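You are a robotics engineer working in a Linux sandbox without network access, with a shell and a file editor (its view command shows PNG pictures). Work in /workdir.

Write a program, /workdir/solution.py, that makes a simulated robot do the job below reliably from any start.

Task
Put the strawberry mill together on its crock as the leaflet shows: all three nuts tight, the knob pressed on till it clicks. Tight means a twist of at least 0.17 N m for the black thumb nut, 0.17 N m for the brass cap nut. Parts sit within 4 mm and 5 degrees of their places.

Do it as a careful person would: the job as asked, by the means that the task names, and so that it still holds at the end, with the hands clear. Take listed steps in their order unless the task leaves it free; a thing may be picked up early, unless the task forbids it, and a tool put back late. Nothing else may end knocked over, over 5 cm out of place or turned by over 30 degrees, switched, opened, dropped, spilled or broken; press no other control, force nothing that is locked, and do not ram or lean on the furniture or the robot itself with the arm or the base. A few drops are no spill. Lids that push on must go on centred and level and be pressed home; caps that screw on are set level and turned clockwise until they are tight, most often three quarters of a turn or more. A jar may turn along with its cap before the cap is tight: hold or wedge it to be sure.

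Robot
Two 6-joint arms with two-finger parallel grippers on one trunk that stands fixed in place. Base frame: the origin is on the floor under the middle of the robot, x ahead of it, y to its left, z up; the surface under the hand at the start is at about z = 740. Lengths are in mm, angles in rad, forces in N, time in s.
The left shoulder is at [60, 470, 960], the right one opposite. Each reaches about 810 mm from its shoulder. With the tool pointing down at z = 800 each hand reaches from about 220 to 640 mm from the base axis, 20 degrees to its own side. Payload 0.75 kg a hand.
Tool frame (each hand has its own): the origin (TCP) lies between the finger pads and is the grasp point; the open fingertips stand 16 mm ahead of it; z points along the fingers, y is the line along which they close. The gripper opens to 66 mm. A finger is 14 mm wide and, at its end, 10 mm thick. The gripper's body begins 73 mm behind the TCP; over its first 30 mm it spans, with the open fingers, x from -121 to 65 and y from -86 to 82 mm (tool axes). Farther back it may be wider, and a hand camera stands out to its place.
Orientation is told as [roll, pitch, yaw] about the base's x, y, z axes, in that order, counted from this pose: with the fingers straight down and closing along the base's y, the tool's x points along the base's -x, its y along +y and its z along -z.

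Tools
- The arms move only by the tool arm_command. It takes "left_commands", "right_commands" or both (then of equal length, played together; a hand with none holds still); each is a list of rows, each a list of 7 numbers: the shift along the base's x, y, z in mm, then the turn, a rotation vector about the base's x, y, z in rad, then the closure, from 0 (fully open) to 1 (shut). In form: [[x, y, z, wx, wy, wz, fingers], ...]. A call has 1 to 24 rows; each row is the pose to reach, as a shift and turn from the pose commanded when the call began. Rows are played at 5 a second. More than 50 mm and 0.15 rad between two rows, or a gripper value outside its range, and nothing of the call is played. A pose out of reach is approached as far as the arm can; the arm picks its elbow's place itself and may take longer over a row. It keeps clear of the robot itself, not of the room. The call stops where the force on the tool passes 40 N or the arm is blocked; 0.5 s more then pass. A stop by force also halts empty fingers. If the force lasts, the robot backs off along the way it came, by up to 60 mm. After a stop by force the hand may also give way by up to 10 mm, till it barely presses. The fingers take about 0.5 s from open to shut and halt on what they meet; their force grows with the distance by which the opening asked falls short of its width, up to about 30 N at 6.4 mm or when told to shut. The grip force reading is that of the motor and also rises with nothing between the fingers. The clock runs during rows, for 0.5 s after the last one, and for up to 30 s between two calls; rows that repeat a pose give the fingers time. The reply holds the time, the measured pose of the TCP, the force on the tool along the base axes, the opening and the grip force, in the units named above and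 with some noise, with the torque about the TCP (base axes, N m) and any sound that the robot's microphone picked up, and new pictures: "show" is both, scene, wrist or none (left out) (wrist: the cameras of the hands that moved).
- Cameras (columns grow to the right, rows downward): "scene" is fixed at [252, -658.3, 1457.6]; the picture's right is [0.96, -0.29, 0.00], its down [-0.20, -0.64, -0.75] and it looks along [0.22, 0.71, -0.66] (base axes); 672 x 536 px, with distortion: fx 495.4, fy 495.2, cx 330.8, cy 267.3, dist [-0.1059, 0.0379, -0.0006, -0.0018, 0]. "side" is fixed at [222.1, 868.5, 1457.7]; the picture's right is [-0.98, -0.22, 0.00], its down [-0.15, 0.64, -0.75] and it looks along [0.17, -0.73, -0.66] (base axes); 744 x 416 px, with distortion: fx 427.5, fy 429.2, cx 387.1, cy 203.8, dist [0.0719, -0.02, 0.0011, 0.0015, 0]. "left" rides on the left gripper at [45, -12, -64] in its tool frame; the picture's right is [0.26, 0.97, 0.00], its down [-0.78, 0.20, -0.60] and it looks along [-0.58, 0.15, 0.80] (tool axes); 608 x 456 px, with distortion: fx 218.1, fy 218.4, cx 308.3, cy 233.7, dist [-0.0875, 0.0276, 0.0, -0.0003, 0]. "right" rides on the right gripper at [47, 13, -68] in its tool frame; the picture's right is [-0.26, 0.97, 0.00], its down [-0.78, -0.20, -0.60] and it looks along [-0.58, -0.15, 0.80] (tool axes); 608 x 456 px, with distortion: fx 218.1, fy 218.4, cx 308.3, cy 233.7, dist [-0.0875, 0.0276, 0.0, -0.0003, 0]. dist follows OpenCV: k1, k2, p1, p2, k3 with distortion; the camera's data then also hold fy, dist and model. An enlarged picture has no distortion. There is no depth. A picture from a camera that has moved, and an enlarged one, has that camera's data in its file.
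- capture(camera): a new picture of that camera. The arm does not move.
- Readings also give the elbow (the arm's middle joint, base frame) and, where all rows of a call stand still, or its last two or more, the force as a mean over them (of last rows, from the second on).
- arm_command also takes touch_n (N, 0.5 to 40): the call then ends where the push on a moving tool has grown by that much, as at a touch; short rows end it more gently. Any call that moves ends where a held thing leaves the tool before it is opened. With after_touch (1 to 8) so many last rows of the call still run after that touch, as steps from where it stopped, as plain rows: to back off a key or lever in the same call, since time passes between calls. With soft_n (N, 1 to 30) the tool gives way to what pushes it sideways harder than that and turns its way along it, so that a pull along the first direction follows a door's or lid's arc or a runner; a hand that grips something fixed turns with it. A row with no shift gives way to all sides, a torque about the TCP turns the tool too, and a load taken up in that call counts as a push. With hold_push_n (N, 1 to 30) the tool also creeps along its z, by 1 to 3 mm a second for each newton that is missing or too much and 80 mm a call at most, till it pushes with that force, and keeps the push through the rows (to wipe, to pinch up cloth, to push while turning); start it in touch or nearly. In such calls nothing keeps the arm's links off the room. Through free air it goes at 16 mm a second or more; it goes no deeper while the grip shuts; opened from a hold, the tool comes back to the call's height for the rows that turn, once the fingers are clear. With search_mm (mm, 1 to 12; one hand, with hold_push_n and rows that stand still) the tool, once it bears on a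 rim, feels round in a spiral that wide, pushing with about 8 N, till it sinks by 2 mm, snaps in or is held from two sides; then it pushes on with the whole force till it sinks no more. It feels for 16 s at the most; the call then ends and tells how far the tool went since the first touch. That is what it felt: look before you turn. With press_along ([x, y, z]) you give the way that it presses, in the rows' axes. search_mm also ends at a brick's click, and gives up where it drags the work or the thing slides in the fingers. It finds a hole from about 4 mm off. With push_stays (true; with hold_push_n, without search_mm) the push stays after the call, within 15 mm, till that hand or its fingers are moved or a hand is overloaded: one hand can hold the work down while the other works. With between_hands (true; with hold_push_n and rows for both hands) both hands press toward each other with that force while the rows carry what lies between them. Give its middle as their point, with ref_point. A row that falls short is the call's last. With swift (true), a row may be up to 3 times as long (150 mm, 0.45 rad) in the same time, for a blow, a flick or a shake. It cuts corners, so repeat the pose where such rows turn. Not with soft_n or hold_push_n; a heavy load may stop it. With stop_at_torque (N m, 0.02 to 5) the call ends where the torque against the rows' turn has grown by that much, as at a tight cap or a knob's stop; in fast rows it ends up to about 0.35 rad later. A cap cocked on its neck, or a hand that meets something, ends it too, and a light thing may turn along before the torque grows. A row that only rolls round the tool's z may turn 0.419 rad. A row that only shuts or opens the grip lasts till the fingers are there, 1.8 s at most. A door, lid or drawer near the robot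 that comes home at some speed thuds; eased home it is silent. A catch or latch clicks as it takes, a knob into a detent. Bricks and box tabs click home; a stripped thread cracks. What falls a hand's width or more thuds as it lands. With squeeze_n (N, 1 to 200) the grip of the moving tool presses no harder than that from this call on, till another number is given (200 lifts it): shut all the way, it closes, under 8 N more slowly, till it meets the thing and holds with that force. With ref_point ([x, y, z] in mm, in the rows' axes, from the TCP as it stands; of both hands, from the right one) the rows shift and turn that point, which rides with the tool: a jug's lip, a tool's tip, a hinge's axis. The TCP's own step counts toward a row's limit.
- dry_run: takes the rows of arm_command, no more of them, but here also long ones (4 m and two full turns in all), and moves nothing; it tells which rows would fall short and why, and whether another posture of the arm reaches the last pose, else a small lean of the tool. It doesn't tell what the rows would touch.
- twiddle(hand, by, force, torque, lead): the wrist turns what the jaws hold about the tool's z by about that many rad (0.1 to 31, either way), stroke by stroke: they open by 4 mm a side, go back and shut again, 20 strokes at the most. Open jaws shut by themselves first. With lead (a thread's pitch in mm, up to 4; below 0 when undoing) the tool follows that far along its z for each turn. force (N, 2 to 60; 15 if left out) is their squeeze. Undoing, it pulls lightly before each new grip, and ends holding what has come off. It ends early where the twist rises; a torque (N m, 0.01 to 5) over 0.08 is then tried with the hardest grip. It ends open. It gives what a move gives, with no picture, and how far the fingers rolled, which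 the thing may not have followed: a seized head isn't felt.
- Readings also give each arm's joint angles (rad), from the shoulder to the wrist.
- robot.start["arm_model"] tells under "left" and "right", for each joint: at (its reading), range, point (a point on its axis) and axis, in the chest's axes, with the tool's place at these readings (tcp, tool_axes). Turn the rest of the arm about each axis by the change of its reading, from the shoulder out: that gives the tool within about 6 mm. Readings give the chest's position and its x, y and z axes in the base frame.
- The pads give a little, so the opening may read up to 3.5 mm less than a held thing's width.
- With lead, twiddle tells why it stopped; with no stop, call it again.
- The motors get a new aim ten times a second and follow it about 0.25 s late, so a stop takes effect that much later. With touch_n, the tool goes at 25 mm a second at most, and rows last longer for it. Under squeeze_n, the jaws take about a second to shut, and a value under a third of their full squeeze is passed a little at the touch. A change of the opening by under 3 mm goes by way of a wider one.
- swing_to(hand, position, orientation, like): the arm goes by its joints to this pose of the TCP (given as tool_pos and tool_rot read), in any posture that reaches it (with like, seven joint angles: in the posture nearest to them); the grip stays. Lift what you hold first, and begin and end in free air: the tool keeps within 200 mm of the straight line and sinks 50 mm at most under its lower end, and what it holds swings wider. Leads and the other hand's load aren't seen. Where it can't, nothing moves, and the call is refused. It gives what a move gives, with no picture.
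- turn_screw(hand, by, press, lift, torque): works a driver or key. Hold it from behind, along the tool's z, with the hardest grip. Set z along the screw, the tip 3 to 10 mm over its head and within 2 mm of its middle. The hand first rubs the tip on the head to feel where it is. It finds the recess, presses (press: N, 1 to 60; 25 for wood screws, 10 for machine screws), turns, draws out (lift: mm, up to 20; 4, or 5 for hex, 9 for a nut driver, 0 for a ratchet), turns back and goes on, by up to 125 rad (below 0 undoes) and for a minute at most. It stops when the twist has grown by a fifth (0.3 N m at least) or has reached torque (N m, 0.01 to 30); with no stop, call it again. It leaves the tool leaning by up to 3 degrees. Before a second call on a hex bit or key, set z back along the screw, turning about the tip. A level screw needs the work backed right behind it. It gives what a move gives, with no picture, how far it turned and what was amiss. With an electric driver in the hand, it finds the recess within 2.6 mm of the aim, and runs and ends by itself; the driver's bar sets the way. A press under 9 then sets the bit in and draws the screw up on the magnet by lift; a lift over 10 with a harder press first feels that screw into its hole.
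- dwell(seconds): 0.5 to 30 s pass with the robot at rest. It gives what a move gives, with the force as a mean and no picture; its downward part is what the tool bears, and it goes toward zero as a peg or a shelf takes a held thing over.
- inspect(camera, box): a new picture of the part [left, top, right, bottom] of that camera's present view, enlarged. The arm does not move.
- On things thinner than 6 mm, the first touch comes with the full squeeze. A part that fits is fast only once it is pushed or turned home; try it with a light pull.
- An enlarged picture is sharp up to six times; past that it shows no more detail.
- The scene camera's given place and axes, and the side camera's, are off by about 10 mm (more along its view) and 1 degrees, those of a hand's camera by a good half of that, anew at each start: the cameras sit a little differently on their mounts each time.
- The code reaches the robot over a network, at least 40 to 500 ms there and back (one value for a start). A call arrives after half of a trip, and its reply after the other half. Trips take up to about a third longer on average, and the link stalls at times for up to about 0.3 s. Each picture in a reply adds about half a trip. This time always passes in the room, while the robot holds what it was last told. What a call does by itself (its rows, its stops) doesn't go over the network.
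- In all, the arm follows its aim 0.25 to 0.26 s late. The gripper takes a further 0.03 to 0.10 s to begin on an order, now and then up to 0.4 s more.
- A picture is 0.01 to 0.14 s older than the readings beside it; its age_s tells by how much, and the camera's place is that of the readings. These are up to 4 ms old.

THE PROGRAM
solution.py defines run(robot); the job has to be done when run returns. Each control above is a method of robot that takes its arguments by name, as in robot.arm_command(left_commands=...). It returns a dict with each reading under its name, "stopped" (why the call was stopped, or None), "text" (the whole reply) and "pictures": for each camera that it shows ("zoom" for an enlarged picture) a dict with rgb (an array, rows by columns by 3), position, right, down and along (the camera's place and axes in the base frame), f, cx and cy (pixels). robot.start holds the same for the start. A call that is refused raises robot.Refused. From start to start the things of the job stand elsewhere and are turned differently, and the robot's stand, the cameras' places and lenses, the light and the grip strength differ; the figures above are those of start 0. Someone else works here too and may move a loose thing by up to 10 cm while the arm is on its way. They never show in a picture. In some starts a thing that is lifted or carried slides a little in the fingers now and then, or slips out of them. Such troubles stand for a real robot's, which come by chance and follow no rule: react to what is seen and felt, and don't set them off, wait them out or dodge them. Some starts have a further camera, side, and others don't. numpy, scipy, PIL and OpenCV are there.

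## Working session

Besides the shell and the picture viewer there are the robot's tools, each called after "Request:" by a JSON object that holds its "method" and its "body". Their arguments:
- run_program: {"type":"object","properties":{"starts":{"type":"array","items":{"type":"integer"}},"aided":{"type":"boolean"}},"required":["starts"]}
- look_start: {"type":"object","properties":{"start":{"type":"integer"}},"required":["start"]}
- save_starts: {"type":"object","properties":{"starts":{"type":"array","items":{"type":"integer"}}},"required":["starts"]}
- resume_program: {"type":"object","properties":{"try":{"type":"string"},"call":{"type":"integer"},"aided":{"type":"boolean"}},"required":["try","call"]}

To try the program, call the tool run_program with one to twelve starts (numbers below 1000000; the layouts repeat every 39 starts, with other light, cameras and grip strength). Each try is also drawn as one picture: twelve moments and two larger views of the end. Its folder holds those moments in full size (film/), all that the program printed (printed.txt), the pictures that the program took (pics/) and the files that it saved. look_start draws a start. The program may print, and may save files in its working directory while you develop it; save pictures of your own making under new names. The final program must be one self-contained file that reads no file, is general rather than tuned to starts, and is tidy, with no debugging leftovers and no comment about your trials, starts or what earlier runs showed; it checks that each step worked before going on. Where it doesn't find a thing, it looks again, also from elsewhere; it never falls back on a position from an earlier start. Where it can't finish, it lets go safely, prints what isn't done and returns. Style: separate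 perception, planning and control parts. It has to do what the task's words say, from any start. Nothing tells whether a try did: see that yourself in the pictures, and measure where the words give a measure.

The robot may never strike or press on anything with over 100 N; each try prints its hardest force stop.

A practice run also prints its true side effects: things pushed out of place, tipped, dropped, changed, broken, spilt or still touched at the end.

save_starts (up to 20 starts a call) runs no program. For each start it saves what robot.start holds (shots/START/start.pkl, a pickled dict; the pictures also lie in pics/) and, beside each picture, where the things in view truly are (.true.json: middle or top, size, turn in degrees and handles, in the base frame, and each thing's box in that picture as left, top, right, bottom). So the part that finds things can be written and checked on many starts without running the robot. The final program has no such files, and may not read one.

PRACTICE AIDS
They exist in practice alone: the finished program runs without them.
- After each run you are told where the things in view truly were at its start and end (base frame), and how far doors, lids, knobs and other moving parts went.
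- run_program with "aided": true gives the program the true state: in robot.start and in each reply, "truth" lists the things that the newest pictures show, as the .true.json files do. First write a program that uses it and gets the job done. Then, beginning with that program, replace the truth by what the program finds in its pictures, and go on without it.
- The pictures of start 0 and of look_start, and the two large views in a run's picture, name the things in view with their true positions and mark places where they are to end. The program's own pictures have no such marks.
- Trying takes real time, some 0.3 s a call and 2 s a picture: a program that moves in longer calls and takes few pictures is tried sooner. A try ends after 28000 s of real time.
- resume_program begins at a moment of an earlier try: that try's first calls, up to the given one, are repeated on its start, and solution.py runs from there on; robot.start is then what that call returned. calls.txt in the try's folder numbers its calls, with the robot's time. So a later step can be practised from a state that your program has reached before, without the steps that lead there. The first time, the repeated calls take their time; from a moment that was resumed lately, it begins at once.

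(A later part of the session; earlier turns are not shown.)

```bash
cd /workdir; cat src/00_head.py src/10_shape.py src/15_parts.py
```

```text
"""Assemble the strawberry mill on its crock.

The file has five parts: geometry, the parts' shapes, perception, control and
planning, followed by the job itself.  Lengths are in mm, angles in rad.  A pose
is a 4 x 4 matrix; a part's frame has its origin in the middle of its underside
and z up.
"""
import collections
import contextlib
import copy
import functools
import itertools

import cv2
import numpy as np
from scipy import ndimage
from scipy.spatial import ConvexHull, cKDTree
from scipy.spatial.transform import Rotation

# =============================================================================
# Geometry
# =============================================================================

DEG = np.pi / 180
UP = np.array([0.0, 0.0, 1.0])
FINGERS_DOWN = np.diag([-1.0, 1.0, -1.0])


def unit(v):
    v = np.asarray(v, float)
    return v / np.maximum(np.linalg.norm(v, axis=-1, keepdims=True), 1e-9)


def norm(v):
    return float(np.linalg.norm(v))


def wrap(angle, period=2 * np.pi):
    return (angle + period / 2) % period - period / 2


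def turn(vector):
    """Rotation matrix of a rotation vector."""
    return cv2.Rodrigues(np.asarray(vector, float))[0]


def turn_of(matrix):
    """Rotation vector of a rotation matrix."""
    return Rotation.from_matrix(matrix[:3, :3]).as_rotvec()


def about_z(angle):
    return turn([0, 0, angle])


def turn_between(a, b):
    """The smallest rotation that takes direction a to direction b."""
    a, b = unit(a), unit(b)
    axis = np.cross(a, b)
    return turn(unit(axis) * np.arctan2(norm(axis), a @ b))


def pose(position=(0, 0, 0), rotation=None):
    result = np.eye(4)
    result[:3, 3] = position
    if rotation is not None:
        result[:3, :3] = rotation
    return result


def standing(x, y, z, yaw=0.0):
    return pose((x, y, z), about_z(yaw))


def inverse(frame):
    return pose(-frame[:3, :3].T @ frame[:3, 3], frame[:3, :3].T)


def carry(frame, points):
    """Points given in a frame, expressed in that frame's parent."""
    return np.asarray(points, float) @ frame[:3, :3].T + frame[:3, 3]


def shifted(frame, by):
    return pose(frame[:3, 3] + by, frame[:3, :3])


def turned_about(frame, point, rotation):
    return pose(point + rotation @ (frame[:3, 3] - point), rotation @ frame[:3, :3])


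def move_about(centre, vector):
    """The move made of a shift and a turn about centre."""
    rotation = turn(vector[3:])
    return pose(centre + vector[:3] - rotation @ centre, rotation)


def difference(frame, goal, centre):
    """The shift and the turn about centre that take a frame to its goal."""
    move = goal @ inverse(frame)
    return np.r_[carry(move, centre) - centre, turn_of(move)]


def yaw_of(frame):
    return float(np.arctan2(frame[1, 0], frame[0, 0]))


def tilt_of(frame):
    return float(np.arccos(np.clip(frame[2, 2], -1, 1)))


def heading(angle):
    return np.array([np.cos(angle), np.sin(angle), 0.0])


def bearing(vector):
    return float(np.arctan2(vector[1], vector[0]))


def skew(v):
    return np.array([[0, -v[2], v[1]], [v[2], 0, -v[0]], [-v[1], v[0], 0]])


# =============================================================================
# The parts' shapes
# =============================================================================

# A cue tells how the colour changes from a face across its edge, as a direction
# in (brightness, red over blue, red over green).  Its negative suits a hole.
CUES = np.array([(0, 0, 0), (0, 1, 0), (0, 0, -1), (0, -1, 0), (1, 0, 0), (-1, 0, 0)], float)
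PLAIN, COOL, RED, WARM, DARK, BRIGHT = range(6)
SKIN = 0.3


def cue_vectors(cues):
    cues = np.asarray(cues).astype(int)
    return CUES[np.abs(cues)] * np.sign(cues)[..., None]


class Shape:
    """A rigid body as the cameras see it: edges, round walls and solid matter.

    An edge sample is a row of point, tangent, weight and cue; outlines run anticlockwise.
    """

    def __init__(self, spacing, period=0.0):
        self.spacing = spacing
        self.period = period    # the turn after which it looks the same; 0 if it is round
        self.edges = np.zeros((0, 8))
        self.walls = []
        self.solids = []
        self._grid = self._surface = None
        self._clouds = {}

    @property
    def middle(self):
        return np.r_[np.mean([self.edges[:, 0].min(), self.edges[:, 0].max()]).round(), 0, self.edges[:, 2].mean()]

    def _line(self, a, b, weight, cue, least=1):
        count = max(least, round(norm(b - a) / self.spacing))
        along = (np.arange(count)[:, None] + 0.5) / count
        return np.c_[a + along * (b - a), np.tile([*unit(b - a), weight, cue], (count, 1))]

    def ring(self, radius, z, cue=PLAIN, weight=1.0, at=(0, 0), skip=None):
        """A level circular edge; skip(x, y) marks stretches where there is none."""
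        count = max(20, int(2 * np.pi * round(radius) / self.spacing))
        a = (np.arange(count) + 0.5) * 2 * np.pi / count
        x, y, one = at[0] + radius * np.cos(a), at[1] + radius * np.sin(a), np.ones(count)
        rows = np.c_[x, y, z * one, -np.sin(a), np.cos(a), 0 * one, weight * one, cue * one]
        self.edges = np.vstack([self.edges, rows if skip is None else rows[~skip(x, y)]])

    def path(self, corners, cue=PLAIN, weight=1.0):
        """Straight edges through the given corners."""
        corners = np.asarray(corners, float)
        self.edges = np.vstack([self.edges] + [self._line(a, b, weight, cue) for a, b in zip(corners, corners[1:])])

    def outline(self, corners, z, cue=PLAIN, weight=1.0, closed=True):
        self.path([(x, y, z) for x, y in list(corners) + list(corners[:closed])], cue, weight)

    def wall(self, r0, z0, r1, z1, cue=PLAIN, weight=1.0, at=(0, 0)):
        """A round wall, whose outline depends on the viewpoint."""
        self.walls.append((np.array(at, float), r0, z0, r1, z1, weight, cue))

    def lathe(self, profile, at=(0, 0)):
        """Solid matter: a polygon of (radius, z) turned about an upright axis."""
        profile = np.array(profile, float)
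        reach = profile[:, 0].max()
        low = (at[0] - reach, at[1] - reach, profile[:, 1].min())
        high = (at[0] + reach, at[1] + reach, profile[:, 1].max())
        mirrored = np.where(profile[:, :1] == 0, profile - (2, 0), profile)
        self.solids.append((low, high, lambda x, y, z: within(mirrored, np.hypot(x - at[0], y - at[1]), z)))

    def rod(self, radius, z0, z1, at=(0, 0)):
        self.lathe([(0, z0), (radius, z0), (radius, z1), (0, z1)], at)

    def prism(self, corners, z0, z1, holes=()):
        """Solid matter: a polygon raised from z0 to z1, less round holes (x, y, radius)."""
        corners = np.array(corners, float)

        def inside(x, y, z):
            solid = within(corners, x, y) & (z > z0 + SKIN) & (z < z1 - SKIN)
            for hx, hy, radius in holes:
                solid &= np.hypot(x - hx, y - hy) > radius + SKIN
            return solid
        self.solids.append(((*corners.min(0), z0), (*corners.max(0), z1), inside))

    def hull(self, corners):
        """Solid matter: the convex hull of some corners."""
        corners = np.array(corners, float)
        faces = ConvexHull(corners).equations

        def inside(x, y, z):
            return np.all([a * x + b * y + c * z + d < -SKIN for a, b, c, d in faces], axis=0)
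        self.solids.append((corners.min(0), corners.max(0), inside))

    def pin(self, radius, z0, z1, chamfer, weight=1.0, at=(0, 0)):
        """An upright round pin with a chamfered end."""
        self.wall(radius, z0, radius, z1 - chamfer, PLAIN, weight, at)
        self.ring(radius, z1 - chamfer, PLAIN, weight * 0.6, at)
        self.ring(radius - chamfer, z1, PLAIN, weight * 0.6, at)
        self.rod(radius, z0, z1 - chamfer / 2, at)

    def edges_from(self, eye):
        """All edge samples, with the outlines of round walls as seen from eye."""
        rows = [self.edges]
        for at, r0, z0, r1, z1, weight, cue in self.walls:
            away = eye[:2] - at
            cosine = (r0 + (r1 - r0) * (eye[2] - z0) / (z1 - z0)) / max(norm(away), 1e-6)
            for side in (1, -1) if abs(cosine) < 0.9 else ():
                out = heading(bearing(away) + side * np.arccos(cosine))
                rows.append(self._line((*at, z0) + r0 * out, (*at, z1) + r1 * out, weight, cue * side, 3))
        return np.vstack(rows)

    def grid(self):
        """The solid matter as (lowest corner, cell size, boolean cells)."""
        if self._grid is None:
            low = np.min([s[0] for s in self.solids], axis=0) - 2
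            high = np.max([s[1] for s in self.solids], axis=0) + 2
            cell = 0.5 if np.prod(high - low) < 6e5 else 1.0 if np.prod(high - low) < 5e6 else 4.0
            low, high = low - cell, high + cell
            axes = [np.arange(a, b, cell) + cell / 2 for a, b in zip(low, high)]
            cells = np.zeros([len(a) for a in axes], bool)
            for a, b, inside in self.solids:
                span = [slice(*np.searchsorted(axis, (u, v))) for axis, u, v in zip(axes, a, b)]
                cells[tuple(span)] |= inside(*np.meshgrid(*[x[s] for x, s in zip(axes, span)], indexing='ij'))
            self._grid = low, cell, cells
        return self._grid

    def surface(self):
        """A search tree of points that cover the surface."""
        if self._surface is None:
            low, cell, cells = self.grid()
            index = np.argwhere(cells & ~ndimage.binary_erosion(cells))
            self._surface = cKDTree(low + cell * (index[np.unique(index // 2 @ (1e8, 1e4, 1), return_index=True)[1]] + 0.5))
        return self._surface

    def cloud(self, spacing):
        if spacing not in self._clouds:
            points = self.surface().data
            self._clouds[spacing] = points[np.unique(np.floor(points / spacing) @ (1e8, 1e4, 1), return_index=True)[1]]
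        return self._clouds[spacing]

    def contains(self, points):
        low, cell, cells = self.grid()
        index = np.clip(((points - low) / cell).astype(int), 0, np.array(cells.shape) - 1)
        return cells[index[..., 0], index[..., 1], index[..., 2]]

    def hides(self, points, eye):
        """Which of the points this body hides from eye (all in its own frame)."""
        low, cell, cells = self.grid()
        high = low + cell * np.array(cells.shape)
        ray = unit(eye - points)
        ray[np.abs(ray) < 1e-6] = 1e-6
        a, b = (low - points) / ray, (high - points) / ray
        enter = np.maximum(np.minimum(a, b).max(1), 1.2)
        leave = np.minimum(np.maximum(a, b).min(1), np.linalg.norm(eye - points, axis=1))
        crossing = np.flatnonzero(leave > enter)
        hidden = np.zeros(len(points), bool)
        if len(crossing):
            enter, leave = enter[crossing, None], leave[crossing, None]
            steps = enter + (leave - enter) * np.linspace(0, 1, int((leave - enter).max() / cell / 1.3) + 2)
            hidden[crossing] = self.contains(points[crossing, None] + steps[..., None] * ray[crossing, None]).any(1)
        return hidden


def within(polygon, x, y):
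    """Which points lie inside a polygon by more than the skin's depth."""
    scale = 10
    low = polygon.min(0) - 1
    size = ((polygon.max(0) + 1 - low) * scale).astype(int)
    mask = np.zeros(size[::-1], np.uint8)
    cv2.fillPoly(mask, [np.round((polygon - low) * scale).astype(np.int32)], 1)
    deep = cv2.distanceTransform(mask, cv2.DIST_L2, 3) > SKIN * scale
    column = np.clip(((x - low[0]) * scale).astype(int), 0, size[0] - 1)
    row = np.clip(((y - low[1]) * scale).astype(int), 0, size[1] - 1)
    return deep[row, column]


def rectangle(x0, x1, y0, y1):
    return [(x0, y0), (x1, y0), (x1, y1), (x0, y1)]


def arc(radius, start, end, count, at=(0, 0)):
    return [(at[0] + radius * np.cos(a), at[1] + radius * np.sin(a)) for a in np.linspace(start, end, count)]


def hexagon(across_flats, phase=0.0):
    return arc(across_flats / np.sqrt(3), phase, phase + 300 * DEG, 6)


def crock_shape():
    s = Shape(1.5, np.pi)
    s.ring(69, 105, COOL, skip=lambda x, y: abs(y) < 22)
    s.ring(62.8, 105, -BRIGHT)
    s.wall(69, 8, 69, 100, weight=0.5)
    s.lathe([(0, 0), (63, 0), (69, 6), (69, 105), (65.9, 106), (62.8, 105), (62.8, 6), (0, 6)])
    ridge = [(14.35, 106), (17.35, 110.6), (21.9, 110.5)]
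    for k in (1, -1):
        s.path([(k * 101.9, -k * 19, 102.8), (k * 101.9, k * 19, 102.8)], COOL, 2)
        s.prism(rectangle(k * 64, k * 101.5, -20.6, 20.6), 94, 104.5)
        for j in (1, -1):
            for y, z in ridge:
                s.path([(k * 76.5, j * y, z), (k * 99.5, j * y, z)], weight=2)
            for x in (76, 99.9):
                s.path([(k * x, j * y, z) for y, z in ridge], weight=2)
            s.hull([(k * x, j * y, z) for x in (76, 99.9) for y, z in ridge + [(14.5, 104), (19, 104)]])
    return s


def hopper_shape():
    s = Shape(1.5, np.pi)
    s.ring(68, 49, COOL, skip=lambda x, y: abs(y) < 15)
    s.ring(57.7, 49, -COOL)
    s.ring(46.65, 2.9, COOL)
    s.ring(36.8, 2.9, -COOL)
    s.ring(68, 45.2, weight=0.3, skip=lambda x, y: abs(y) < 15)
    s.lathe([(36.8, 0), (48.7, 0), (60.5, 45.2), (68, 45.2), (68, 49), (57.7, 49), (46.65, 2.9), (36.8, 2.9)])
    for k in (1, -1):
        s.outline([(k * 66.5, -k * 13.3), (k * 99.8, -k * 13.3), (k * 99.8, k * 13.3), (k * 66.5, k * 13.3)],
                  48.6, COOL, closed=False)
        s.prism(rectangle(k * 63, k * 99.8, -13.3, 13.3), 45.2, 48.6)
        s.pin(3, 48.6, 62.8, 0.9, at=(k * STUD_X, 0))
    return s


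def sieve_shape():
    s = Shape(0.8)
    s.ring(44.8, 3, COOL)
    s.ring(44.8, 0, weight=0.3)
    s.rod(44.8, 0, 3)
    s.pin(6, 3, 21, 1.8)
    return s


def paddle_shape():
    s = Shape(0.7, np.pi)
    s.ring(10.3, 24)
    s.wall(10.3, 6, 10.3, 24, weight=0.5)
    s.rod(10.3, 0, 24)
    s.wall(6, 24, 6, 52)
    s.ring(6, 52, weight=0.5)
    s.rod(6, 0, 52)
    corners = hexagon(9.6, -30 * DEG)
    s.outline(corners, 60)
    s.prism(corners, 51, 60)
    for x, y in corners:
        s.path([(x, y, 52), (x, y, 60)])
    s.pin(2.85, 60, 67, 0.8)
    for start in (0, np.pi):
        rim = np.c_[arc(42, start, start + 120.5 * DEG, 13), np.linspace(3, 19, 13)]
        hub = rim * (0.25, 0.25, 1)
        s.path([hub[0], *rim, hub[-1]], DARK)
        for k in range(0, 12, 2):
            patch = np.vstack([rim[k:k + 3], hub[k:k + 3]])
            s.hull(np.vstack([patch - (0, 0, 0.5), patch - (0, 0, 3)]))
    return s


def bar_shape():
    s = Shape(1.0, np.pi)
    holes = [(0, 0, 6.95), (STUD_X, 0, 3.95), (-STUD_X, 0, 3.95)]
    for z, weight in ((6, 1.0), (0, 0.6)):
        for k in (1, -1):
            s.outline([(-k * 100, -k * 12.9), (k * 100, -k * 12.9)], z, RED, 0.4 * weight, closed=False)
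            s.outline([(k * 100, -k * 12.9), (k * 100, k * 12.9)], z, RED, 1.5 * weight, closed=False)
        for x, y, radius in holes:
            s.ring(radius, z, -RED, 1.5, at=(x, y))
    s.prism(rectangle(-100, 100, -13, 13), 0, 6, holes)
    return s


def nut_shape():
    s = Shape(0.5)
    s.ring(12.1, 14, COOL)
    s.ring(3.25, 14, DARK)
    s.wall(12.4, 4.4, 12.4, 13.5, DARK)
    s.ring(12.4, 4.4, DARK, 0.5)
    s.lathe([(0, 0), (8, 0), (8, 4.4), (12.4, 4.4), (12.4, 14), (0, 14)])
    return s


def drum_shape(radius, height, cue):
    """A plain upright cylinder with a chamfered top."""
    s = Shape(0.5)
    s.ring(radius - 1.2, height)
    s.ring(radius, height - 1.2, cue, 0.6)
    s.wall(radius, 0.5, radius, height - 1.2, cue)
    s.ring(radius, 0.5, cue, 0.5)
    s.lathe([(0, 0), (radius, 0), (radius, height - 1.2), (radius - 1.2, height), (0, height)])
    return s


def crank_shape():
    """The origin lies in the hexagon hole, and x points to the pin."""
    s = Shape(0.6, 2 * np.pi)
    half = arc(8.1, 0, 88.6 * DEG, 5, (58.0, 1.1)) + arc(5.25, 88.6 * DEG, np.pi, 5, (-5.9, 5.6))
    corners = half + [(x, -y) for x, y in half[::-1]]
    s.outline(corners, 8, COOL)
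    s.outline(corners, 0, weight=0.3)
    s.outline(hexagon(10.35, 30 * DEG), 8, -COOL)
    s.prism(corners, 0, 8, [(0, 0, 5.4)])
    s.pin(4.0, 8, 26, 1.7, at=(CRANK_ARM, 0))
    return s


def peg_shape(radius, height, chamfer):
    s = Shape(0.25)
    s.pin(radius, 0, height, chamfer)
    return s


def tray_shape(depth, rests):
    """A tray, with x along its long side; rests holds the wooden pieces on it as (outline, height)."""
    s = Shape(3.0, 2 * np.pi)
    x, y = TRAY_HALF
    s.prism(rectangle(-x, x, -y, y), 0, TRAY_FLOOR)
    for k in (1, -1):
        s.prism(rectangle(k * (x - RIM), k * x, -y, y), 0, depth)
        s.prism(rectangle(-x, x, k * (y - RIM), k * y), 0, depth)
    for corners, height in rests:
        s.prism(corners, 0, height)
    return s


def leaflet_shape():
    """The board that leans back; the origin is the middle of its foot."""
    s = Shape(3.0, 2 * np.pi)
    s.hull([(x, y, z) for x, z in ((0, 0), (195, 0), (195, 268), (0, 6)) for y in (-215, 215)])
    return s


def finger_shape(side):
    """One finger of the shut gripper, in the tool's frame; side is the sign of its y."""
    front, rear, outer = (8.35, 0, 16), (-1.55, 0, 16), (8.35, 1.6, 16)
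    front_root, rear_root, outer_root = (18.3, 5.3, -35), (-22.4, 5.75, -45), (18.7, 23.9, -35)
    mirror = np.array([1, side, 1.0])
    s = Shape(0.8)
    s.path(np.array([front, rear]) * mirror, weight=3)
    for a, b, share in ((rear, rear_root, 0.7), (outer, outer_root, 0.6)):
        s.path(np.array([a, a + share * np.subtract(b, a)]) * mirror)
    s.hull(np.array([front, rear, outer, (-1.55, 1.6, 16), front_root, rear_root, outer_root, (-22.4, 26, -45),
                     (21, 7, -44), (21, 26, -44), (18, 7, -60), (18, 26, -60), (-22, 7, -60), (-22, 26, -60)]) * mirror)
    return s


STUD_X = 86.0
CRANK_ARM = 56.0
TRAY_HALF, TRAY_FLOOR, RIM = np.array([160.0, 120.0]), 4.0, 5.0
SHAPES = dict(crock=crock_shape(), hopper=hopper_shape(), sieve=sieve_shape(), paddle=paddle_shape(),
              bar=bar_shape(), nut=nut_shape(), crank=crank_shape(),
              cap=drum_shape(11.5, 17, WARM), knob=drum_shape(11, 34, RED))
SHAPES.update({'left tray': tray_shape(18, [(rectangle(-90, -80, -65, -55), 20)]),
               'right tray': tray_shape(16, [(rectangle(x - 6, x + 6, 0, 100), 16) for x in (-50, 50)]
                                        + [(rectangle(x - 6, x + 6, -85, -35), 16) for x in (65, 95)]),
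               'leaflet': leaflet_shape(), 'second nut': SHAPES['nut']})
SHAPES.update({'stud': peg_shape(3, 8.2, 0.9), 'thread': peg_shape(2.85, 7.4, 0.8), 'sieve pin': peg_shape(6, 18, 1.8)})
FINGERS = {side: finger_shape(side) for side in (1, -1)}


def fingers_at(tool, gap):
    return [Body(shape, tool @ pose((0, side * gap / 2, 0))) for side, shape in FINGERS.items()]
```

```bash
cd /workdir; cat src/20_fit.py src/25_map.py
```

```text
# =============================================================================
# Perception
# =============================================================================

class Picture:
    """One camera picture, with the pose at which the camera is taken to be."""

    def __init__(self, data, frame=None):
        self.rgb = np.asarray(data['rgb'])
        self.height, self.width = self.rgb.shape[:2]
        self.focal = np.array([data['f'], data.get('fy', data['f'])], float)
        self.centre = np.array([data['cx'], data['cy']], float)
        self.distortion = np.array(data['dist'], float) if 'dist' in data else None
        axes = np.column_stack([data['right'], data['down'], data['along']])
        self.told = pose(data['position'], Rotation.from_matrix(axes).as_matrix())
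        self.frame = self.told if frame is None else frame
        self._tones = {}

    @property
    def eye(self):
        return self.frame[:3, 3]

    def project(self, points):
        """Pixels of points; those behind the camera land far outside the picture."""
        local = (np.asarray(points, float) - self.eye) @ self.frame[:3, :3]
        depth = local[..., 2]
        x, y = local[..., 0] / np.maximum(depth, 1e-3), local[..., 1] / np.maximum(depth, 1e-3)
        if self.distortion is not None:
            k1, k2, p1, p2 = self.distortion[:4]
            r2 = np.minimum(x * x + y * y, 4.0)
            gain = 1 + k1 * r2 + k2 * r2 * r2
            x, y = (x * gain + 2 * p1 * x * y + p2 * (r2 + 2 * x * x),
                    y * gain + p1 * (r2 + 2 * y * y) + 2 * p2 * x * y)
        pixels = np.stack([x, y], -1) * self.focal + self.centre
        return np.where(depth[..., None] > 1, np.clip(pixels, -1e4, 1e4), -1e4)

    def rays(self, pixels):
        flat = (np.asarray(pixels, float).reshape(-1, 1, 2) - self.centre) / self.focal
        if self.distortion is not None:
            flat = cv2.undistortPointsIter(flat, np.eye(3), self.distortion, None, None,
                                           (cv2.TERM_CRITERIA_COUNT, 30, 0))
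        flat = flat.reshape(-1, 2)
        return unit(np.c_[flat, np.ones(len(flat))] @ self.frame[:3, :3].T)

    def shows(self, pixels, margin=2):
        return ((pixels >= margin) & (pixels <= (self.width - 1 - margin, self.height - 1 - margin))).all(-1)

    def pixels_per_mm(self, point):
        return self.focal[0] / max((point - self.eye) @ self.frame[:3, 2], 20.0)

    def tones(self, blur):
        """Brightness and two colour contrasts, on a scale that is fair to dark things."""
        if blur not in self._tones:
            r, g, b = cv2.split(np.log(cv2.GaussianBlur(self.rgb.astype(np.float32), (0, 0), blur) + 30))
            self._tones[blur] = cv2.merge([(r + g + b) / 3, 0.9 * (r - b), 0.9 * (r - g)])
        return self._tones[blur]

    def sample(self, image, pixels):
        pixels = pixels.astype(np.float32)
        return cv2.remap(image, pixels[..., 0], pixels[..., 1], cv2.INTER_LINEAR, borderMode=cv2.BORDER_REPLICATE)


class Body:
    """A shape at a pose."""

    def __init__(self, shape, frame):
        self.shape, self.frame = shape, frame

    def hides(self, points, eye):
        back = inverse(self.frame)
        return self.shape.hides(carry(back, points), carry(back, eye))

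    def distances(self, points, most):
        """How far the points are outside the surface, up to a limit."""
        tree, local = self.shape.surface(), carry(inverse(self.frame), points)
        near = np.all((local > tree.mins - most) & (local < tree.maxes + most), axis=1)
        found = np.full(len(points), float(most))
        found[near] = np.minimum(tree.query(local[near], distance_upper_bound=most)[0], most)
        found[near] *= np.where(self.shape.contains(local[near]), -1, 1)
        return found

    def moved(self, move):
        return Body(self.shape, move @ self.frame)

    @property
    def middle(self):
        return carry(self.frame, self.shape.middle)


def visible_edges(picture, bodies, blockers=(), limit=500):
    """Samples of the bodies' edges that the picture should show."""
    found = []
    for body in bodies:
        rows = body.shape.edges_from(carry(inverse(body.frame), picture.eye))
        found.append(np.c_[carry(body.frame, rows[:, :3]), rows[:, 3:6] @ body.frame[:3, :3].T, rows[:, 6:]])
    found = np.vstack(found)
    found = found[picture.shows(picture.project(found[:, :3]), 3)]
    found = found[np.abs(np.sum(unit(found[:, :3] - picture.eye) * found[:, 3:6], 1)) < 0.97]
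    found = thinned(found, 2 * limit)
    for body in [*blockers, *bodies]:
        found = found[~body.hides(found[:, :3], picture.eye)]
    return thinned(found, limit)


def thinned(rows, limit):
    return rows if len(rows) <= limit else rows[np.linspace(0, len(rows) - 1, limit).astype(int)]


def pixel_normals(picture, edges):
    pixels = picture.project(edges[:, :3])
    along = unit(picture.project(edges[:, :3] + 0.1 * edges[:, 3:6]) - pixels)
    return pixels, np.c_[-along[:, 1], along[:, 0]]


def edge_jacobian(picture, edges, centre):
    """How far each edge moves across itself in the picture with a shift and a turn about centre."""
    pixels, normals = pixel_normals(picture, edges)
    gradient = np.column_stack([np.sum((picture.project(edges[:, :3] + 0.05 * axis) - pixels) * normals, 1) / 0.05
                                for axis in np.eye(3)])
    return np.c_[gradient, np.cross(edges[:, :3] - centre, gradient)]


def vagueness(picture, bodies, blockers):
    """How ill a picture would tell where the ends of the mill's ears are, in mm."""
    edges, centre = visible_edges(picture, bodies, blockers, 2000), bodies[0].middle
    jacobian = edge_jacobian(picture, edges, centre)
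    spread = np.linalg.inv(jacobian.T @ jacobian / 10 + loosely(5, 1 * DEG, 3 * DEG))
    return float(np.sqrt(np.diag(spread) @ (1, 1, 1, 0, 0, STUD_X ** 2)))


EDGE_HALF = 0.035


def agreement(change, cues):
    """1 where a change of colour goes the cue's way, 0 where it goes against it."""
    return np.clip(0.6 + np.sum(change * cues, -1) / 0.06, 0, 1) + 0.3 * ~np.any(cues, axis=-1)


def edges_across(picture, pixels, normals, cues, reach, blur, most=6):
    """Edges met along each normal: their offsets in pixels and their clearness from 0 to 1."""
    step = max(0.5, blur / 2)
    count = int(reach / step) + 3
    offsets = np.arange(-count, count + 1) * step
    line = pixels[:, None] + offsets[None, :, None] * normals[:, None]
    aside = np.c_[normals[:, 1], -normals[:, 0]][:, None] * 1.6 * blur
    left, middle, right = (picture.sample(picture.tones(blur), line + k * aside) for k in (-1, 0, 1))
    change = np.gradient((left + middle + right) / 3, step, axis=1) * blur * 2.5
    slope = np.linalg.norm(change, axis=2)
    askew = np.linalg.norm(right - left, axis=2) / 3.2 * 2.5
    a, b, c = slope[:, :-2], slope[:, 1:-1], slope[:, 2:]
    strength = np.maximum(b - 1.5 * askew[:, 1:-1], 0)
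    clearness = strength ** 2 / (strength ** 2 + EDGE_HALF ** 2) * (0.7 + 0.3 * strength / (strength + 0.2))
    clearness *= agreement(change[:, 1:-1], cue_vectors(cues)[:, None])
    clearness *= (b >= a) & (b > c) & picture.shows(line[:, 1:-1], 1)
    place = offsets[1:-1] + step * 0.5 * (a - c) / np.minimum(a - 2 * b + c, -1e-9) * (clearness > 0)
    best = np.argsort(-clearness, axis=1)[:, :most]
    return np.take_along_axis(place, best, 1), np.take_along_axis(clearness, best, 1)


class EdgeEvidence:
    """The edges found in one picture near the predicted edges of some bodies."""

    def __init__(self, picture, bodies, blockers, centre, reach_mm, limit):
        edges = visible_edges(picture, bodies, blockers, limit)
        self.points, self.weights, self.count = edges[:, :3], edges[:, 6], len(edges)
        if self.count < 8:
            return
        depth = np.maximum((self.points - picture.eye) @ picture.frame[:3, 2], 20)
        self.scale = picture.focal[0] / depth
        reach = float(np.clip(reach_mm * np.median(self.scale), 3, 60))
        blur = 0.8 if reach < 9 else 1.3 if reach < 22 else 2.2
        pixels, normals = pixel_normals(picture, edges)
        self.offsets, self.clearness = edges_across(picture, pixels, normals, edges[:, 7], reach, blur)
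        self.jacobian = edge_jacobian(picture, edges, centre)

    def pull(self, move, spread_mm):
        """For a trial move: each sample's miss in pixels, its support and its spread in pixels."""
        spread = np.maximum(spread_mm * self.scale, 0.7)
        miss = self.offsets - (self.jacobian @ move)[:, None]
        near = self.clearness * np.exp(-0.5 * (miss / spread[:, None]) ** 2)
        total = near.sum(1)
        return (near * miss).sum(1) / (total + 1e-9), near.max(1), spread


class Fit:
    """The outcome of fitting: the move that was found and how well the edges agree."""

    def __init__(self, move, score, count, information, centre):
        self.move, self.score, self.count = move, score, count
        self.information, self.centre = information, centre


def refine(views, bodies, centre, prior, reach, finest=0.15, limit=400, start=None):
    """Move the bodies together till their edges lie on the pictures' edges.

    views holds (picture, blocking bodies); prior is the 6 x 6 information matrix
    of the move, a shift and a turn about centre.
    """
    total = np.zeros(6) if start is None else np.array(start, float)
    reaches = [reach]
    while reaches[-1] > 5 * finest:
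        reaches.append(reaches[-1] / 2.2)
    score, count, information = 0.0, 0, prior
    for reach in reaches + reaches[-1:]:
        move = move_about(centre, total)
        moved = [b.moved(move) for b in bodies]
        evidence = [EdgeEvidence(p, moved, blockers, centre + total[:3], reach, limit) for p, blockers in views]
        evidence = [e for e in evidence if e.count >= 8]
        if not evidence:
            return Fit(move, 0.0, 0, 0 * prior, centre)
        step = np.zeros(6)
        for spread in np.geomspace(reach / 2, max(reach / 4.5, finest), 7):
            information, push = prior.copy(), -prior @ (total + step)
            for e in evidence:
                miss, support, pixels = e.pull(step, spread)
                weight = e.weights * support / (support + 0.15) / pixels ** 2 * min(1.0, 80 / e.count)
                information += e.jacobian.T @ (e.jacobian * weight[:, None])
                push += e.jacobian.T @ (weight * miss)
            step += np.linalg.solve(information, push)
        total = np.r_[total[:3] + step[:3], turn_of(turn(step[3:]) @ turn(total[3:]))]
        count = sum(e.count for e in evidence)
        score = (sum(e.weights @ e.pull(step, 1.5 * finest)[1] for e in evidence)
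                 / sum(e.weights.sum() for e in evidence))
    return Fit(move_about(centre, total), float(score), count, information - prior, centre + total[:3])


def loosely(shift, tilt, yaw=None, axis=UP):
    """Information matrix for a move of about this shift, tilt of the axis and turn about it."""
    along = np.outer(axis, axis)
    information = np.zeros((6, 6))
    information[:3, :3] = np.diag(np.ones(3) / np.square(shift))
    information[3:, 3:] = (np.eye(3) - along) / tilt ** 2 + along / (yaw or tilt) ** 2
    return information


class EdgeMaps:
    """How well each pixel of a shrunk picture suits an edge of a given cue and direction."""

    def __init__(self, picture, shrink, span):
        tones = picture.tones(0.8)
        if shrink > 1:
            tones = cv2.resize(tones, None, fx=1 / shrink, fy=1 / shrink, interpolation=cv2.INTER_AREA)
        self.gx, self.gy = (cv2.Sobel(tones, cv2.CV_32F, *order) / 4 for order in ((1, 0), (0, 1)))
        xx, yy, xy = (self.gx * self.gx).sum(2), (self.gy * self.gy).sum(2), (self.gx * self.gy).sum(2)
        energy = np.hypot(xx - yy, 2 * xy)
        self.angle = 0.5 * np.arctan2(2 * xy, xx - yy)
        self.clearness = energy / (energy + (2.2 * EDGE_HALF) ** 2)
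        self.span, self.made = span, {}

    def windows(self, cue, direction):
        """Indexed by row and column, the square of the map around that pixel."""
        key = (abs(cue), (direction + 8 * (cue < 0)) % (16 if cue else 8))
        if key not in self.made:
            angle = key[1] * np.pi / 8
            match = self.clearness * np.exp(-0.5 * (wrap(self.angle - angle, np.pi) / (14 * DEG)) ** 2)
            match = match * agreement(self.gx * np.cos(angle) + self.gy * np.sin(angle), CUES[key[0]])
            wide = cv2.dilate(match.astype(np.float32), np.ones((3, 3), np.uint8))
            wide = cv2.GaussianBlur(wide, (0, 0), 1.0) - cv2.blur(wide, (21, 21)) * 0.5
            self.made[key] = np.lib.stride_tricks.sliding_window_view(
                np.pad(wide, (self.span, self.span + 2)), (2 * self.span + 1,) * 2)
        return self.made[key]


def spaced(limit, step, period=None):
    """Values from -limit to limit, or right round if that covers the period."""
    if period and 2 * limit >= period:
        count = int(np.ceil(period / step))
        return wrap(np.arange(count) * period / count, period)
    count = int(limit / step + 0.6)
    return np.arange(-count, count + 1) * step


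class Doubt:
    """How far a thing may be from where it is expected: across and along the view, tilted and turned."""

    def __init__(self, shift, depth=3.0, tilt=0.4 * DEG, yaw=3 * DEG, pivot=None):
        self.shift, self.depth, self.tilt, self.yaw, self.pivot = shift, depth, tilt, yaw, pivot


def trial_moves(picture, bodies, blockers, centre, doubt, size, grain):
    """The turns and depths worth trying, each with the edges that would then be seen."""
    axis, sight = bodies[0].frame[:3, 2], centre - picture.eye
    step = 2.5 * grain / size
    tilts = [(a, b, 0) for a, b in itertools.product(spaced(doubt.tilt, 2 * step), repeat=2)
             if np.hypot(a, b) < doubt.tilt + step]
    shown, edges = None, None
    for yaw in spaced(doubt.yaw, step, bodies[0].shape.period) if bodies[0].shape.period else [0]:
        if shown is None or abs(yaw - shown) > 12 * DEG:
            shown, move = yaw, move_about(centre, np.r_[0, 0, 0, axis * yaw])
            edges = visible_edges(picture, [b.moved(move) for b in bodies], blockers, 140)
        for tilt, depth in itertools.product(tilts, spaced(doubt.depth, step * norm(sight))):
            lean = move_about(centre, np.r_[unit(sight) * depth, bodies[0].frame[:3, :3] @ tilt])
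            rest = lean @ move_about(centre, np.r_[0, 0, 0, axis * (yaw - shown)])
            if len(edges) >= 12:
                yield rest @ move, np.c_[carry(rest, edges[:, :3]), edges[:, 3:6] @ rest[:3, :3].T, edges[:, 6:]]


def search(picture, trials, centre, reach, grain, keep):
    """Slide each trial's edges across the picture; give the moves that match best."""
    shrink = max(1, int(grain * picture.pixels_per_mm(centre)))
    span = int(np.ceil(reach * picture.pixels_per_mm(centre) / shrink))
    maps = EdgeMaps(picture, shrink, span)
    middle, found = picture.project(centre), []
    for move, edges in trials:
        pixels, normals = pixel_normals(picture, edges)
        directions = np.round(np.arctan2(normals[:, 1], normals[:, 0]) / (np.pi / 8)).astype(int)
        scores = np.zeros((2 * span + 1,) * 2, np.float32)
        for k in np.flatnonzero(picture.shows(pixels)):
            column, row = ((pixels[k] + 0.5) / shrink).astype(int)
            scores += np.float32(edges[k, 6]) * maps.windows(int(edges[k, 7]), directions[k])[row, column]
        scores /= edges[:, 6].sum()
        peaks = np.argwhere(scores == cv2.dilate(scores, np.ones((5, 5), np.uint8)))
        found += [(scores[v, u], u, v, move) for v, u in peaks[np.argsort(-scores[tuple(peaks.T)])[:2]]]
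    moves = []
    for _, u, v, move in sorted(found, key=lambda f: -f[0])[:keep]:
        ray = picture.rays(middle + shrink * np.array([u - span, v - span]))[0]
        moves.append(turned_about(move, picture.eye, turn_between(centre - picture.eye, ray)))
    return moves


def locate(picture, bodies, blockers, doubt):
    """Find some bodies, as one rigid whole, near where they are expected."""
    points = np.vstack([carry(b.frame, b.shape.edges[:, :3]) for b in bodies])
    shown = points[picture.shows(picture.project(points))]
    axis = bodies[0].frame[:3, 2]
    centre = bodies[0].middle if doubt.pivot is None else doubt.pivot
    if doubt.yaw < 10 * DEG and bodies[0].shape.period and len(shown):
        centre = shown.mean(0)
    best = Fit(np.eye(4), 0.0, 0, np.zeros((6, 6)), centre)
    if len(shown) < 12 or not picture.shows(picture.project(centre), -picture.width):
        return best
    size = np.sqrt(np.mean(np.sum((shown - centre) ** 2, 1))) * 1.2
    pixel = 1 / picture.pixels_per_mm(centre)
    grain = max(np.clip(size / 45, 0.4, 1.6), pixel, doubt.shift / 40, size * doubt.tilt / 14)
    prior = loosely(doubt.shift, doubt.tilt / 2, doubt.yaw / 2, axis)
    sight = unit(centre - picture.eye)
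    prior[:3, :3] += np.outer(sight, sight) * ((2 / doubt.depth) ** 2 - doubt.shift ** -2.0)
    trials = trial_moves(picture, bodies, blockers, centre, doubt, size, grain)
    for move in search(picture, trials, centre, doubt.shift, grain, 8 if doubt.tilt > 10 * DEG else 4):
        start = np.r_[carry(move, centre) - centre, turn_of(move)]
        if doubt.yaw > 10 * DEG or doubt.tilt > 10 * DEG:
            lead = move_about(centre, np.r_[0, 0, 0, start[3:] if doubt.tilt > 10 * DEG else axis * (start[3:] @ axis)])
            start = difference(lead, move, centre)
        else:
            lead = np.eye(4)
        fit = refine([(picture, blockers)], [b.moved(lead) for b in bodies], centre, prior,
                     2.5 * grain, max(0.12, 0.4 * pixel), start=start)
        fit.move = fit.move @ lead
        best = max(best, fit, key=lambda f: f.score)
    return best


TABLE = 740.0
# How a part shows from above: its colour, the inner and outer radius of a ring, the height of its upper side,
# and how much of the ring it fills.
LOOKS = dict(crock=('cream', 0, 69, 90, 0.6), hopper=('grey', 45, 68, 45, 0.8), bar=('red', 0, 100, 20, 0.16),
             sieve=('steel', 0, 44, 6, 0.9), paddle=('black', 0, 42, 14, 0.6), crank=('steel', 0, 24, 14, 0.45),
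             knob=('red', 0, 12, 24, 0.9), cap=('brass', 0, 12, 12, 0.8), nut=('black', 0, 13, 12, 0.7))


def inside(edges, points):
    """How far some points lie within a convex outline, given by its line equations."""
    return np.min(-points[..., :2] @ edges[:, :2].T - edges[:, 2], axis=-1)


def ramp(value, low, high):
    return np.clip((value - low) / (high - low), 0, 1).astype(np.float32)


def colour_shares(picture):
    """For each colour that matters, how far each pixel has it.  Wood and trays are the measure."""
    r, g, b = cv2.split(np.log(cv2.GaussianBlur(picture.rgb.astype(np.float32), (0, 0), 0.8) + 8))
    warmth, redness, yellowness, light = r - b, r - g, 2 * g - r - b, (r + g + b) / 3
    top = (warmth > 0.32) & (warmth < 0.8) & (redness < 0.35) & picture.free
    top = top if top.sum() > 2000 else picture.free
    warmth, light = warmth / np.median(warmth[top]), light - np.median(light[top])
    yellowness -= np.percentile(yellowness[top], 15)
    grey = ramp(warmth, 0.65, 0.3) * ramp(redness, -0.2, -0.1) * ramp(redness, 0.4, 0.2)
    warm = ramp(warmth, 0.6, 0.8) * ramp(redness, 0.5, 0.35)
    dark = ramp(light, -0.2, -0.7)
    return dict(grey=grey, steel=grey * (1 - 0.7 * dark), black=grey * (0.3 + 0.7 * dark), red=ramp(redness, 0.35, 0.7),
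                cream=ramp(warmth, 0.85, 0.65) * ramp(warmth, 0.05, 0.3) * ramp(light, -0.9, -0.5),
                brass=ramp(g - b, 0.65, 1.0), yellow=warm * ramp(yellowness, 0.07, 0.15), top=warm)


def finger_mask(pictures):
    """The pixels that are dark in all of a hand's pictures: its own open fingers."""
    lightest = np.max([cv2.cvtColor(p.rgb, cv2.COLOR_RGB2GRAY) for p in pictures], axis=0)
    return (lightest < 0.45 * np.median(lightest[:len(lightest) // 3])).astype(np.uint8)


def silhouette(picture, body):
    """The pixels that a body covers, taken as convex."""
    mask = np.zeros(picture.rgb.shape[:2], np.uint8)
    points = carry(body.frame, body.shape.cloud(max(4.0, 5 * body.shape.spacing)))
    points = points[unit(points - picture.eye) @ picture.frame[:3, 2] > 0.4]
    if len(points) > 3:
        cv2.fillConvexPoly(mask, cv2.convexHull(picture.project(points).round().astype(np.int32)), 1)
    return cv2.dilate(mask, np.ones((7, 7), np.uint8)) > 0


class TopView:
    """The table as seen from straight above, pieced together from pictures of the hands' cameras."""
    CELL = 2.5
    GRID = np.stack(np.meshgrid(np.arange(150, 950, CELL), np.arange(-700, 750, CELL), indexing='ij'), -1)

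    def __init__(self, pictures):
        self.pictures = pictures

    def share(self, colour, height, known=()):
        """How much of a colour each cell shows at some height over the table, and whether it is seen at all."""
        points = np.dstack([self.GRID, np.full(self.GRID.shape[:2], TABLE + height)])
        total, weights = np.zeros((2, *self.GRID.shape[:2]), np.float32)
        for picture in self.pictures:
            free = picture.free & ~np.any([silhouette(picture, body) for body in known], axis=0)
            pixels = picture.project(points)
            weight = picture.shows(pixels) * picture.sample(free.astype(np.float32), pixels)
            weight *= np.maximum(-unit(points - picture.eye)[..., 2], 0) ** 10
            total += weight * picture.sample(colour_shares(picture)[colour], pixels)
            weights += weight
        return total / (weights + 1e-9), weights > 0.002

    def patches(self, colour, height, least_area):
        """The corners of each large patch of a colour, the largest first."""
        share, seen = self.share(colour, height)
        mask = cv2.morphologyEx(((share > 0.5) & seen).astype(np.uint8), cv2.MORPH_OPEN, np.ones((3, 3), np.uint8))
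        outlines = [self.GRID[o[:, 0, 1], o[:, 0, 0]].astype(np.float32)
                    for o in cv2.findContours(mask, cv2.RETR_EXTERNAL, cv2.CHAIN_APPROX_NONE)[0]]
        return sorted((o for o in outlines if cv2.contourArea(o) > least_area), key=cv2.contourArea, reverse=True)

    def table(self):
        """The edges of the table top, as line equations."""
        return ConvexHull(np.vstack(self.patches('top', 0, 2e4))).equations

    def best_match(self, signs, probes, places, yaws):
        """The pose at which some probes (x, y, weight) agree best with a map of values from -1 to 1."""
        best = []
        for yaw in yaws:
            cells = (places[:, None] + probes[:, :2] @ about_z(yaw)[:2, :2].T - self.GRID[0, 0]) / self.CELL
            scores = ndimage.map_coordinates(signs, cells.transpose(2, 0, 1), order=1) @ probes[:, 2]
            best.append((scores.max(), standing(*places[scores.argmax()], TABLE, yaw)))
        return max(best, key=lambda found: found[0])[1]

    def trays(self):
        """The poses of the trays, told by their yellow edges on the wood."""
        share, seen = self.share('yellow', 9)
        yellow, found = np.where(seen, 2 * share - 1, 0), {}
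        edge = np.vstack([np.linspace(a, (-a[1], a[0]), 24) for a in rectangle(-1, 1, -1, 1)])
        probes = np.vstack([np.c_[edge * (TRAY_HALF + out), np.full(len(edge), np.sign(-out))] for out in (-8, -3, 3, 8)])
        for outline in self.patches('yellow', 9, 2e4)[::-1]:
            corners = cv2.boxPoints(cv2.minAreaRect(outline))
            side = max(corners[1] - corners[0], corners[2] - corners[1], key=norm)
            places = corners.mean(0) + list(itertools.product(spaced(16, 1), repeat=2))
            tray = self.best_match(yellow, probes, places, wrap(bearing(side), np.pi) + spaced(4 * DEG, 0.4 * DEG))
            found['left tray' if tray[1, 3] > 0 else 'right tray'] = tray
        return found

    def leaflet(self, known):
        """The pose of the leaflet's board, told by its pale foot on the wood."""
        share, seen = self.share('top', 3, known)
        wood = np.where(seen, 2 * share - 1, 0)
        probes = np.array([(x, y, np.sign(-x)) for x in (-20, -6, 6, 20) for y in range(-200, 201, 20)]
                          + [(x, y, 2) for x in (6, 20) for y in (-235, -220, 220, 235)], float)
        return self.best_match(wood, probes, self.GRID[150:300:2, 160:400:4].reshape(-1, 2), spaced(20 * DEG, 2 * DEG))

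    def candidates(self, name, known, table, lift=0.0):
        """Places that look like a part, the likeliest first; known bodies are left out of the pictures."""
        colour, inner, radius, height, fill = LOOKS[name.split()[-1]]
        top, seen = self.share('top', height + lift, known)
        widest = (1.5 * radius + 15) / self.CELL
        far_from_top = ndimage.distance_transform_edt(np.pad((top < 0.7) & seen, 60, constant_values=True)) > widest
        on_table = ndimage.distance_transform_edt(~far_from_top)[60:-60, 60:-60] > widest
        on_table &= inside(table, self.GRID) > 0
        share, seen = self.share(colour, height + lift, known)
        seen = (seen & on_table).astype(np.float32)
        span = np.arange(-int(radius / 2 + 6), int(radius / 2 + 6) + 1) * self.CELL
        away = np.hypot(*np.meshgrid(span, span))
        means = []
        for kernel, least in (((away >= inner) & (away < radius), 0.8), ((away > radius + 4) & (away < 1.25 * radius + 13), 0.3)):
            kernel = kernel.astype(np.float32) / kernel.sum()
            means.append(cv2.filter2D(share * seen, -1, kernel) / np.maximum(cv2.filter2D(seen, -1, kernel), least))
        response = (means[0] - 0.8 * means[1]) / fill * on_table
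        peaks = (response == ndimage.maximum_filter(response, int(max(radius, 20) / self.CELL) * 2 + 1)) & (response > 0.2)
        print('candidates', name, np.sort(response[peaks])[::-1][:3], self.GRID[peaks][np.argsort(-response[peaks])][:3].tolist(), file=LOG)  #dev
        return [np.r_[place, TABLE] for place in self.GRID[peaks][np.argsort(-response[peaks])]]
```

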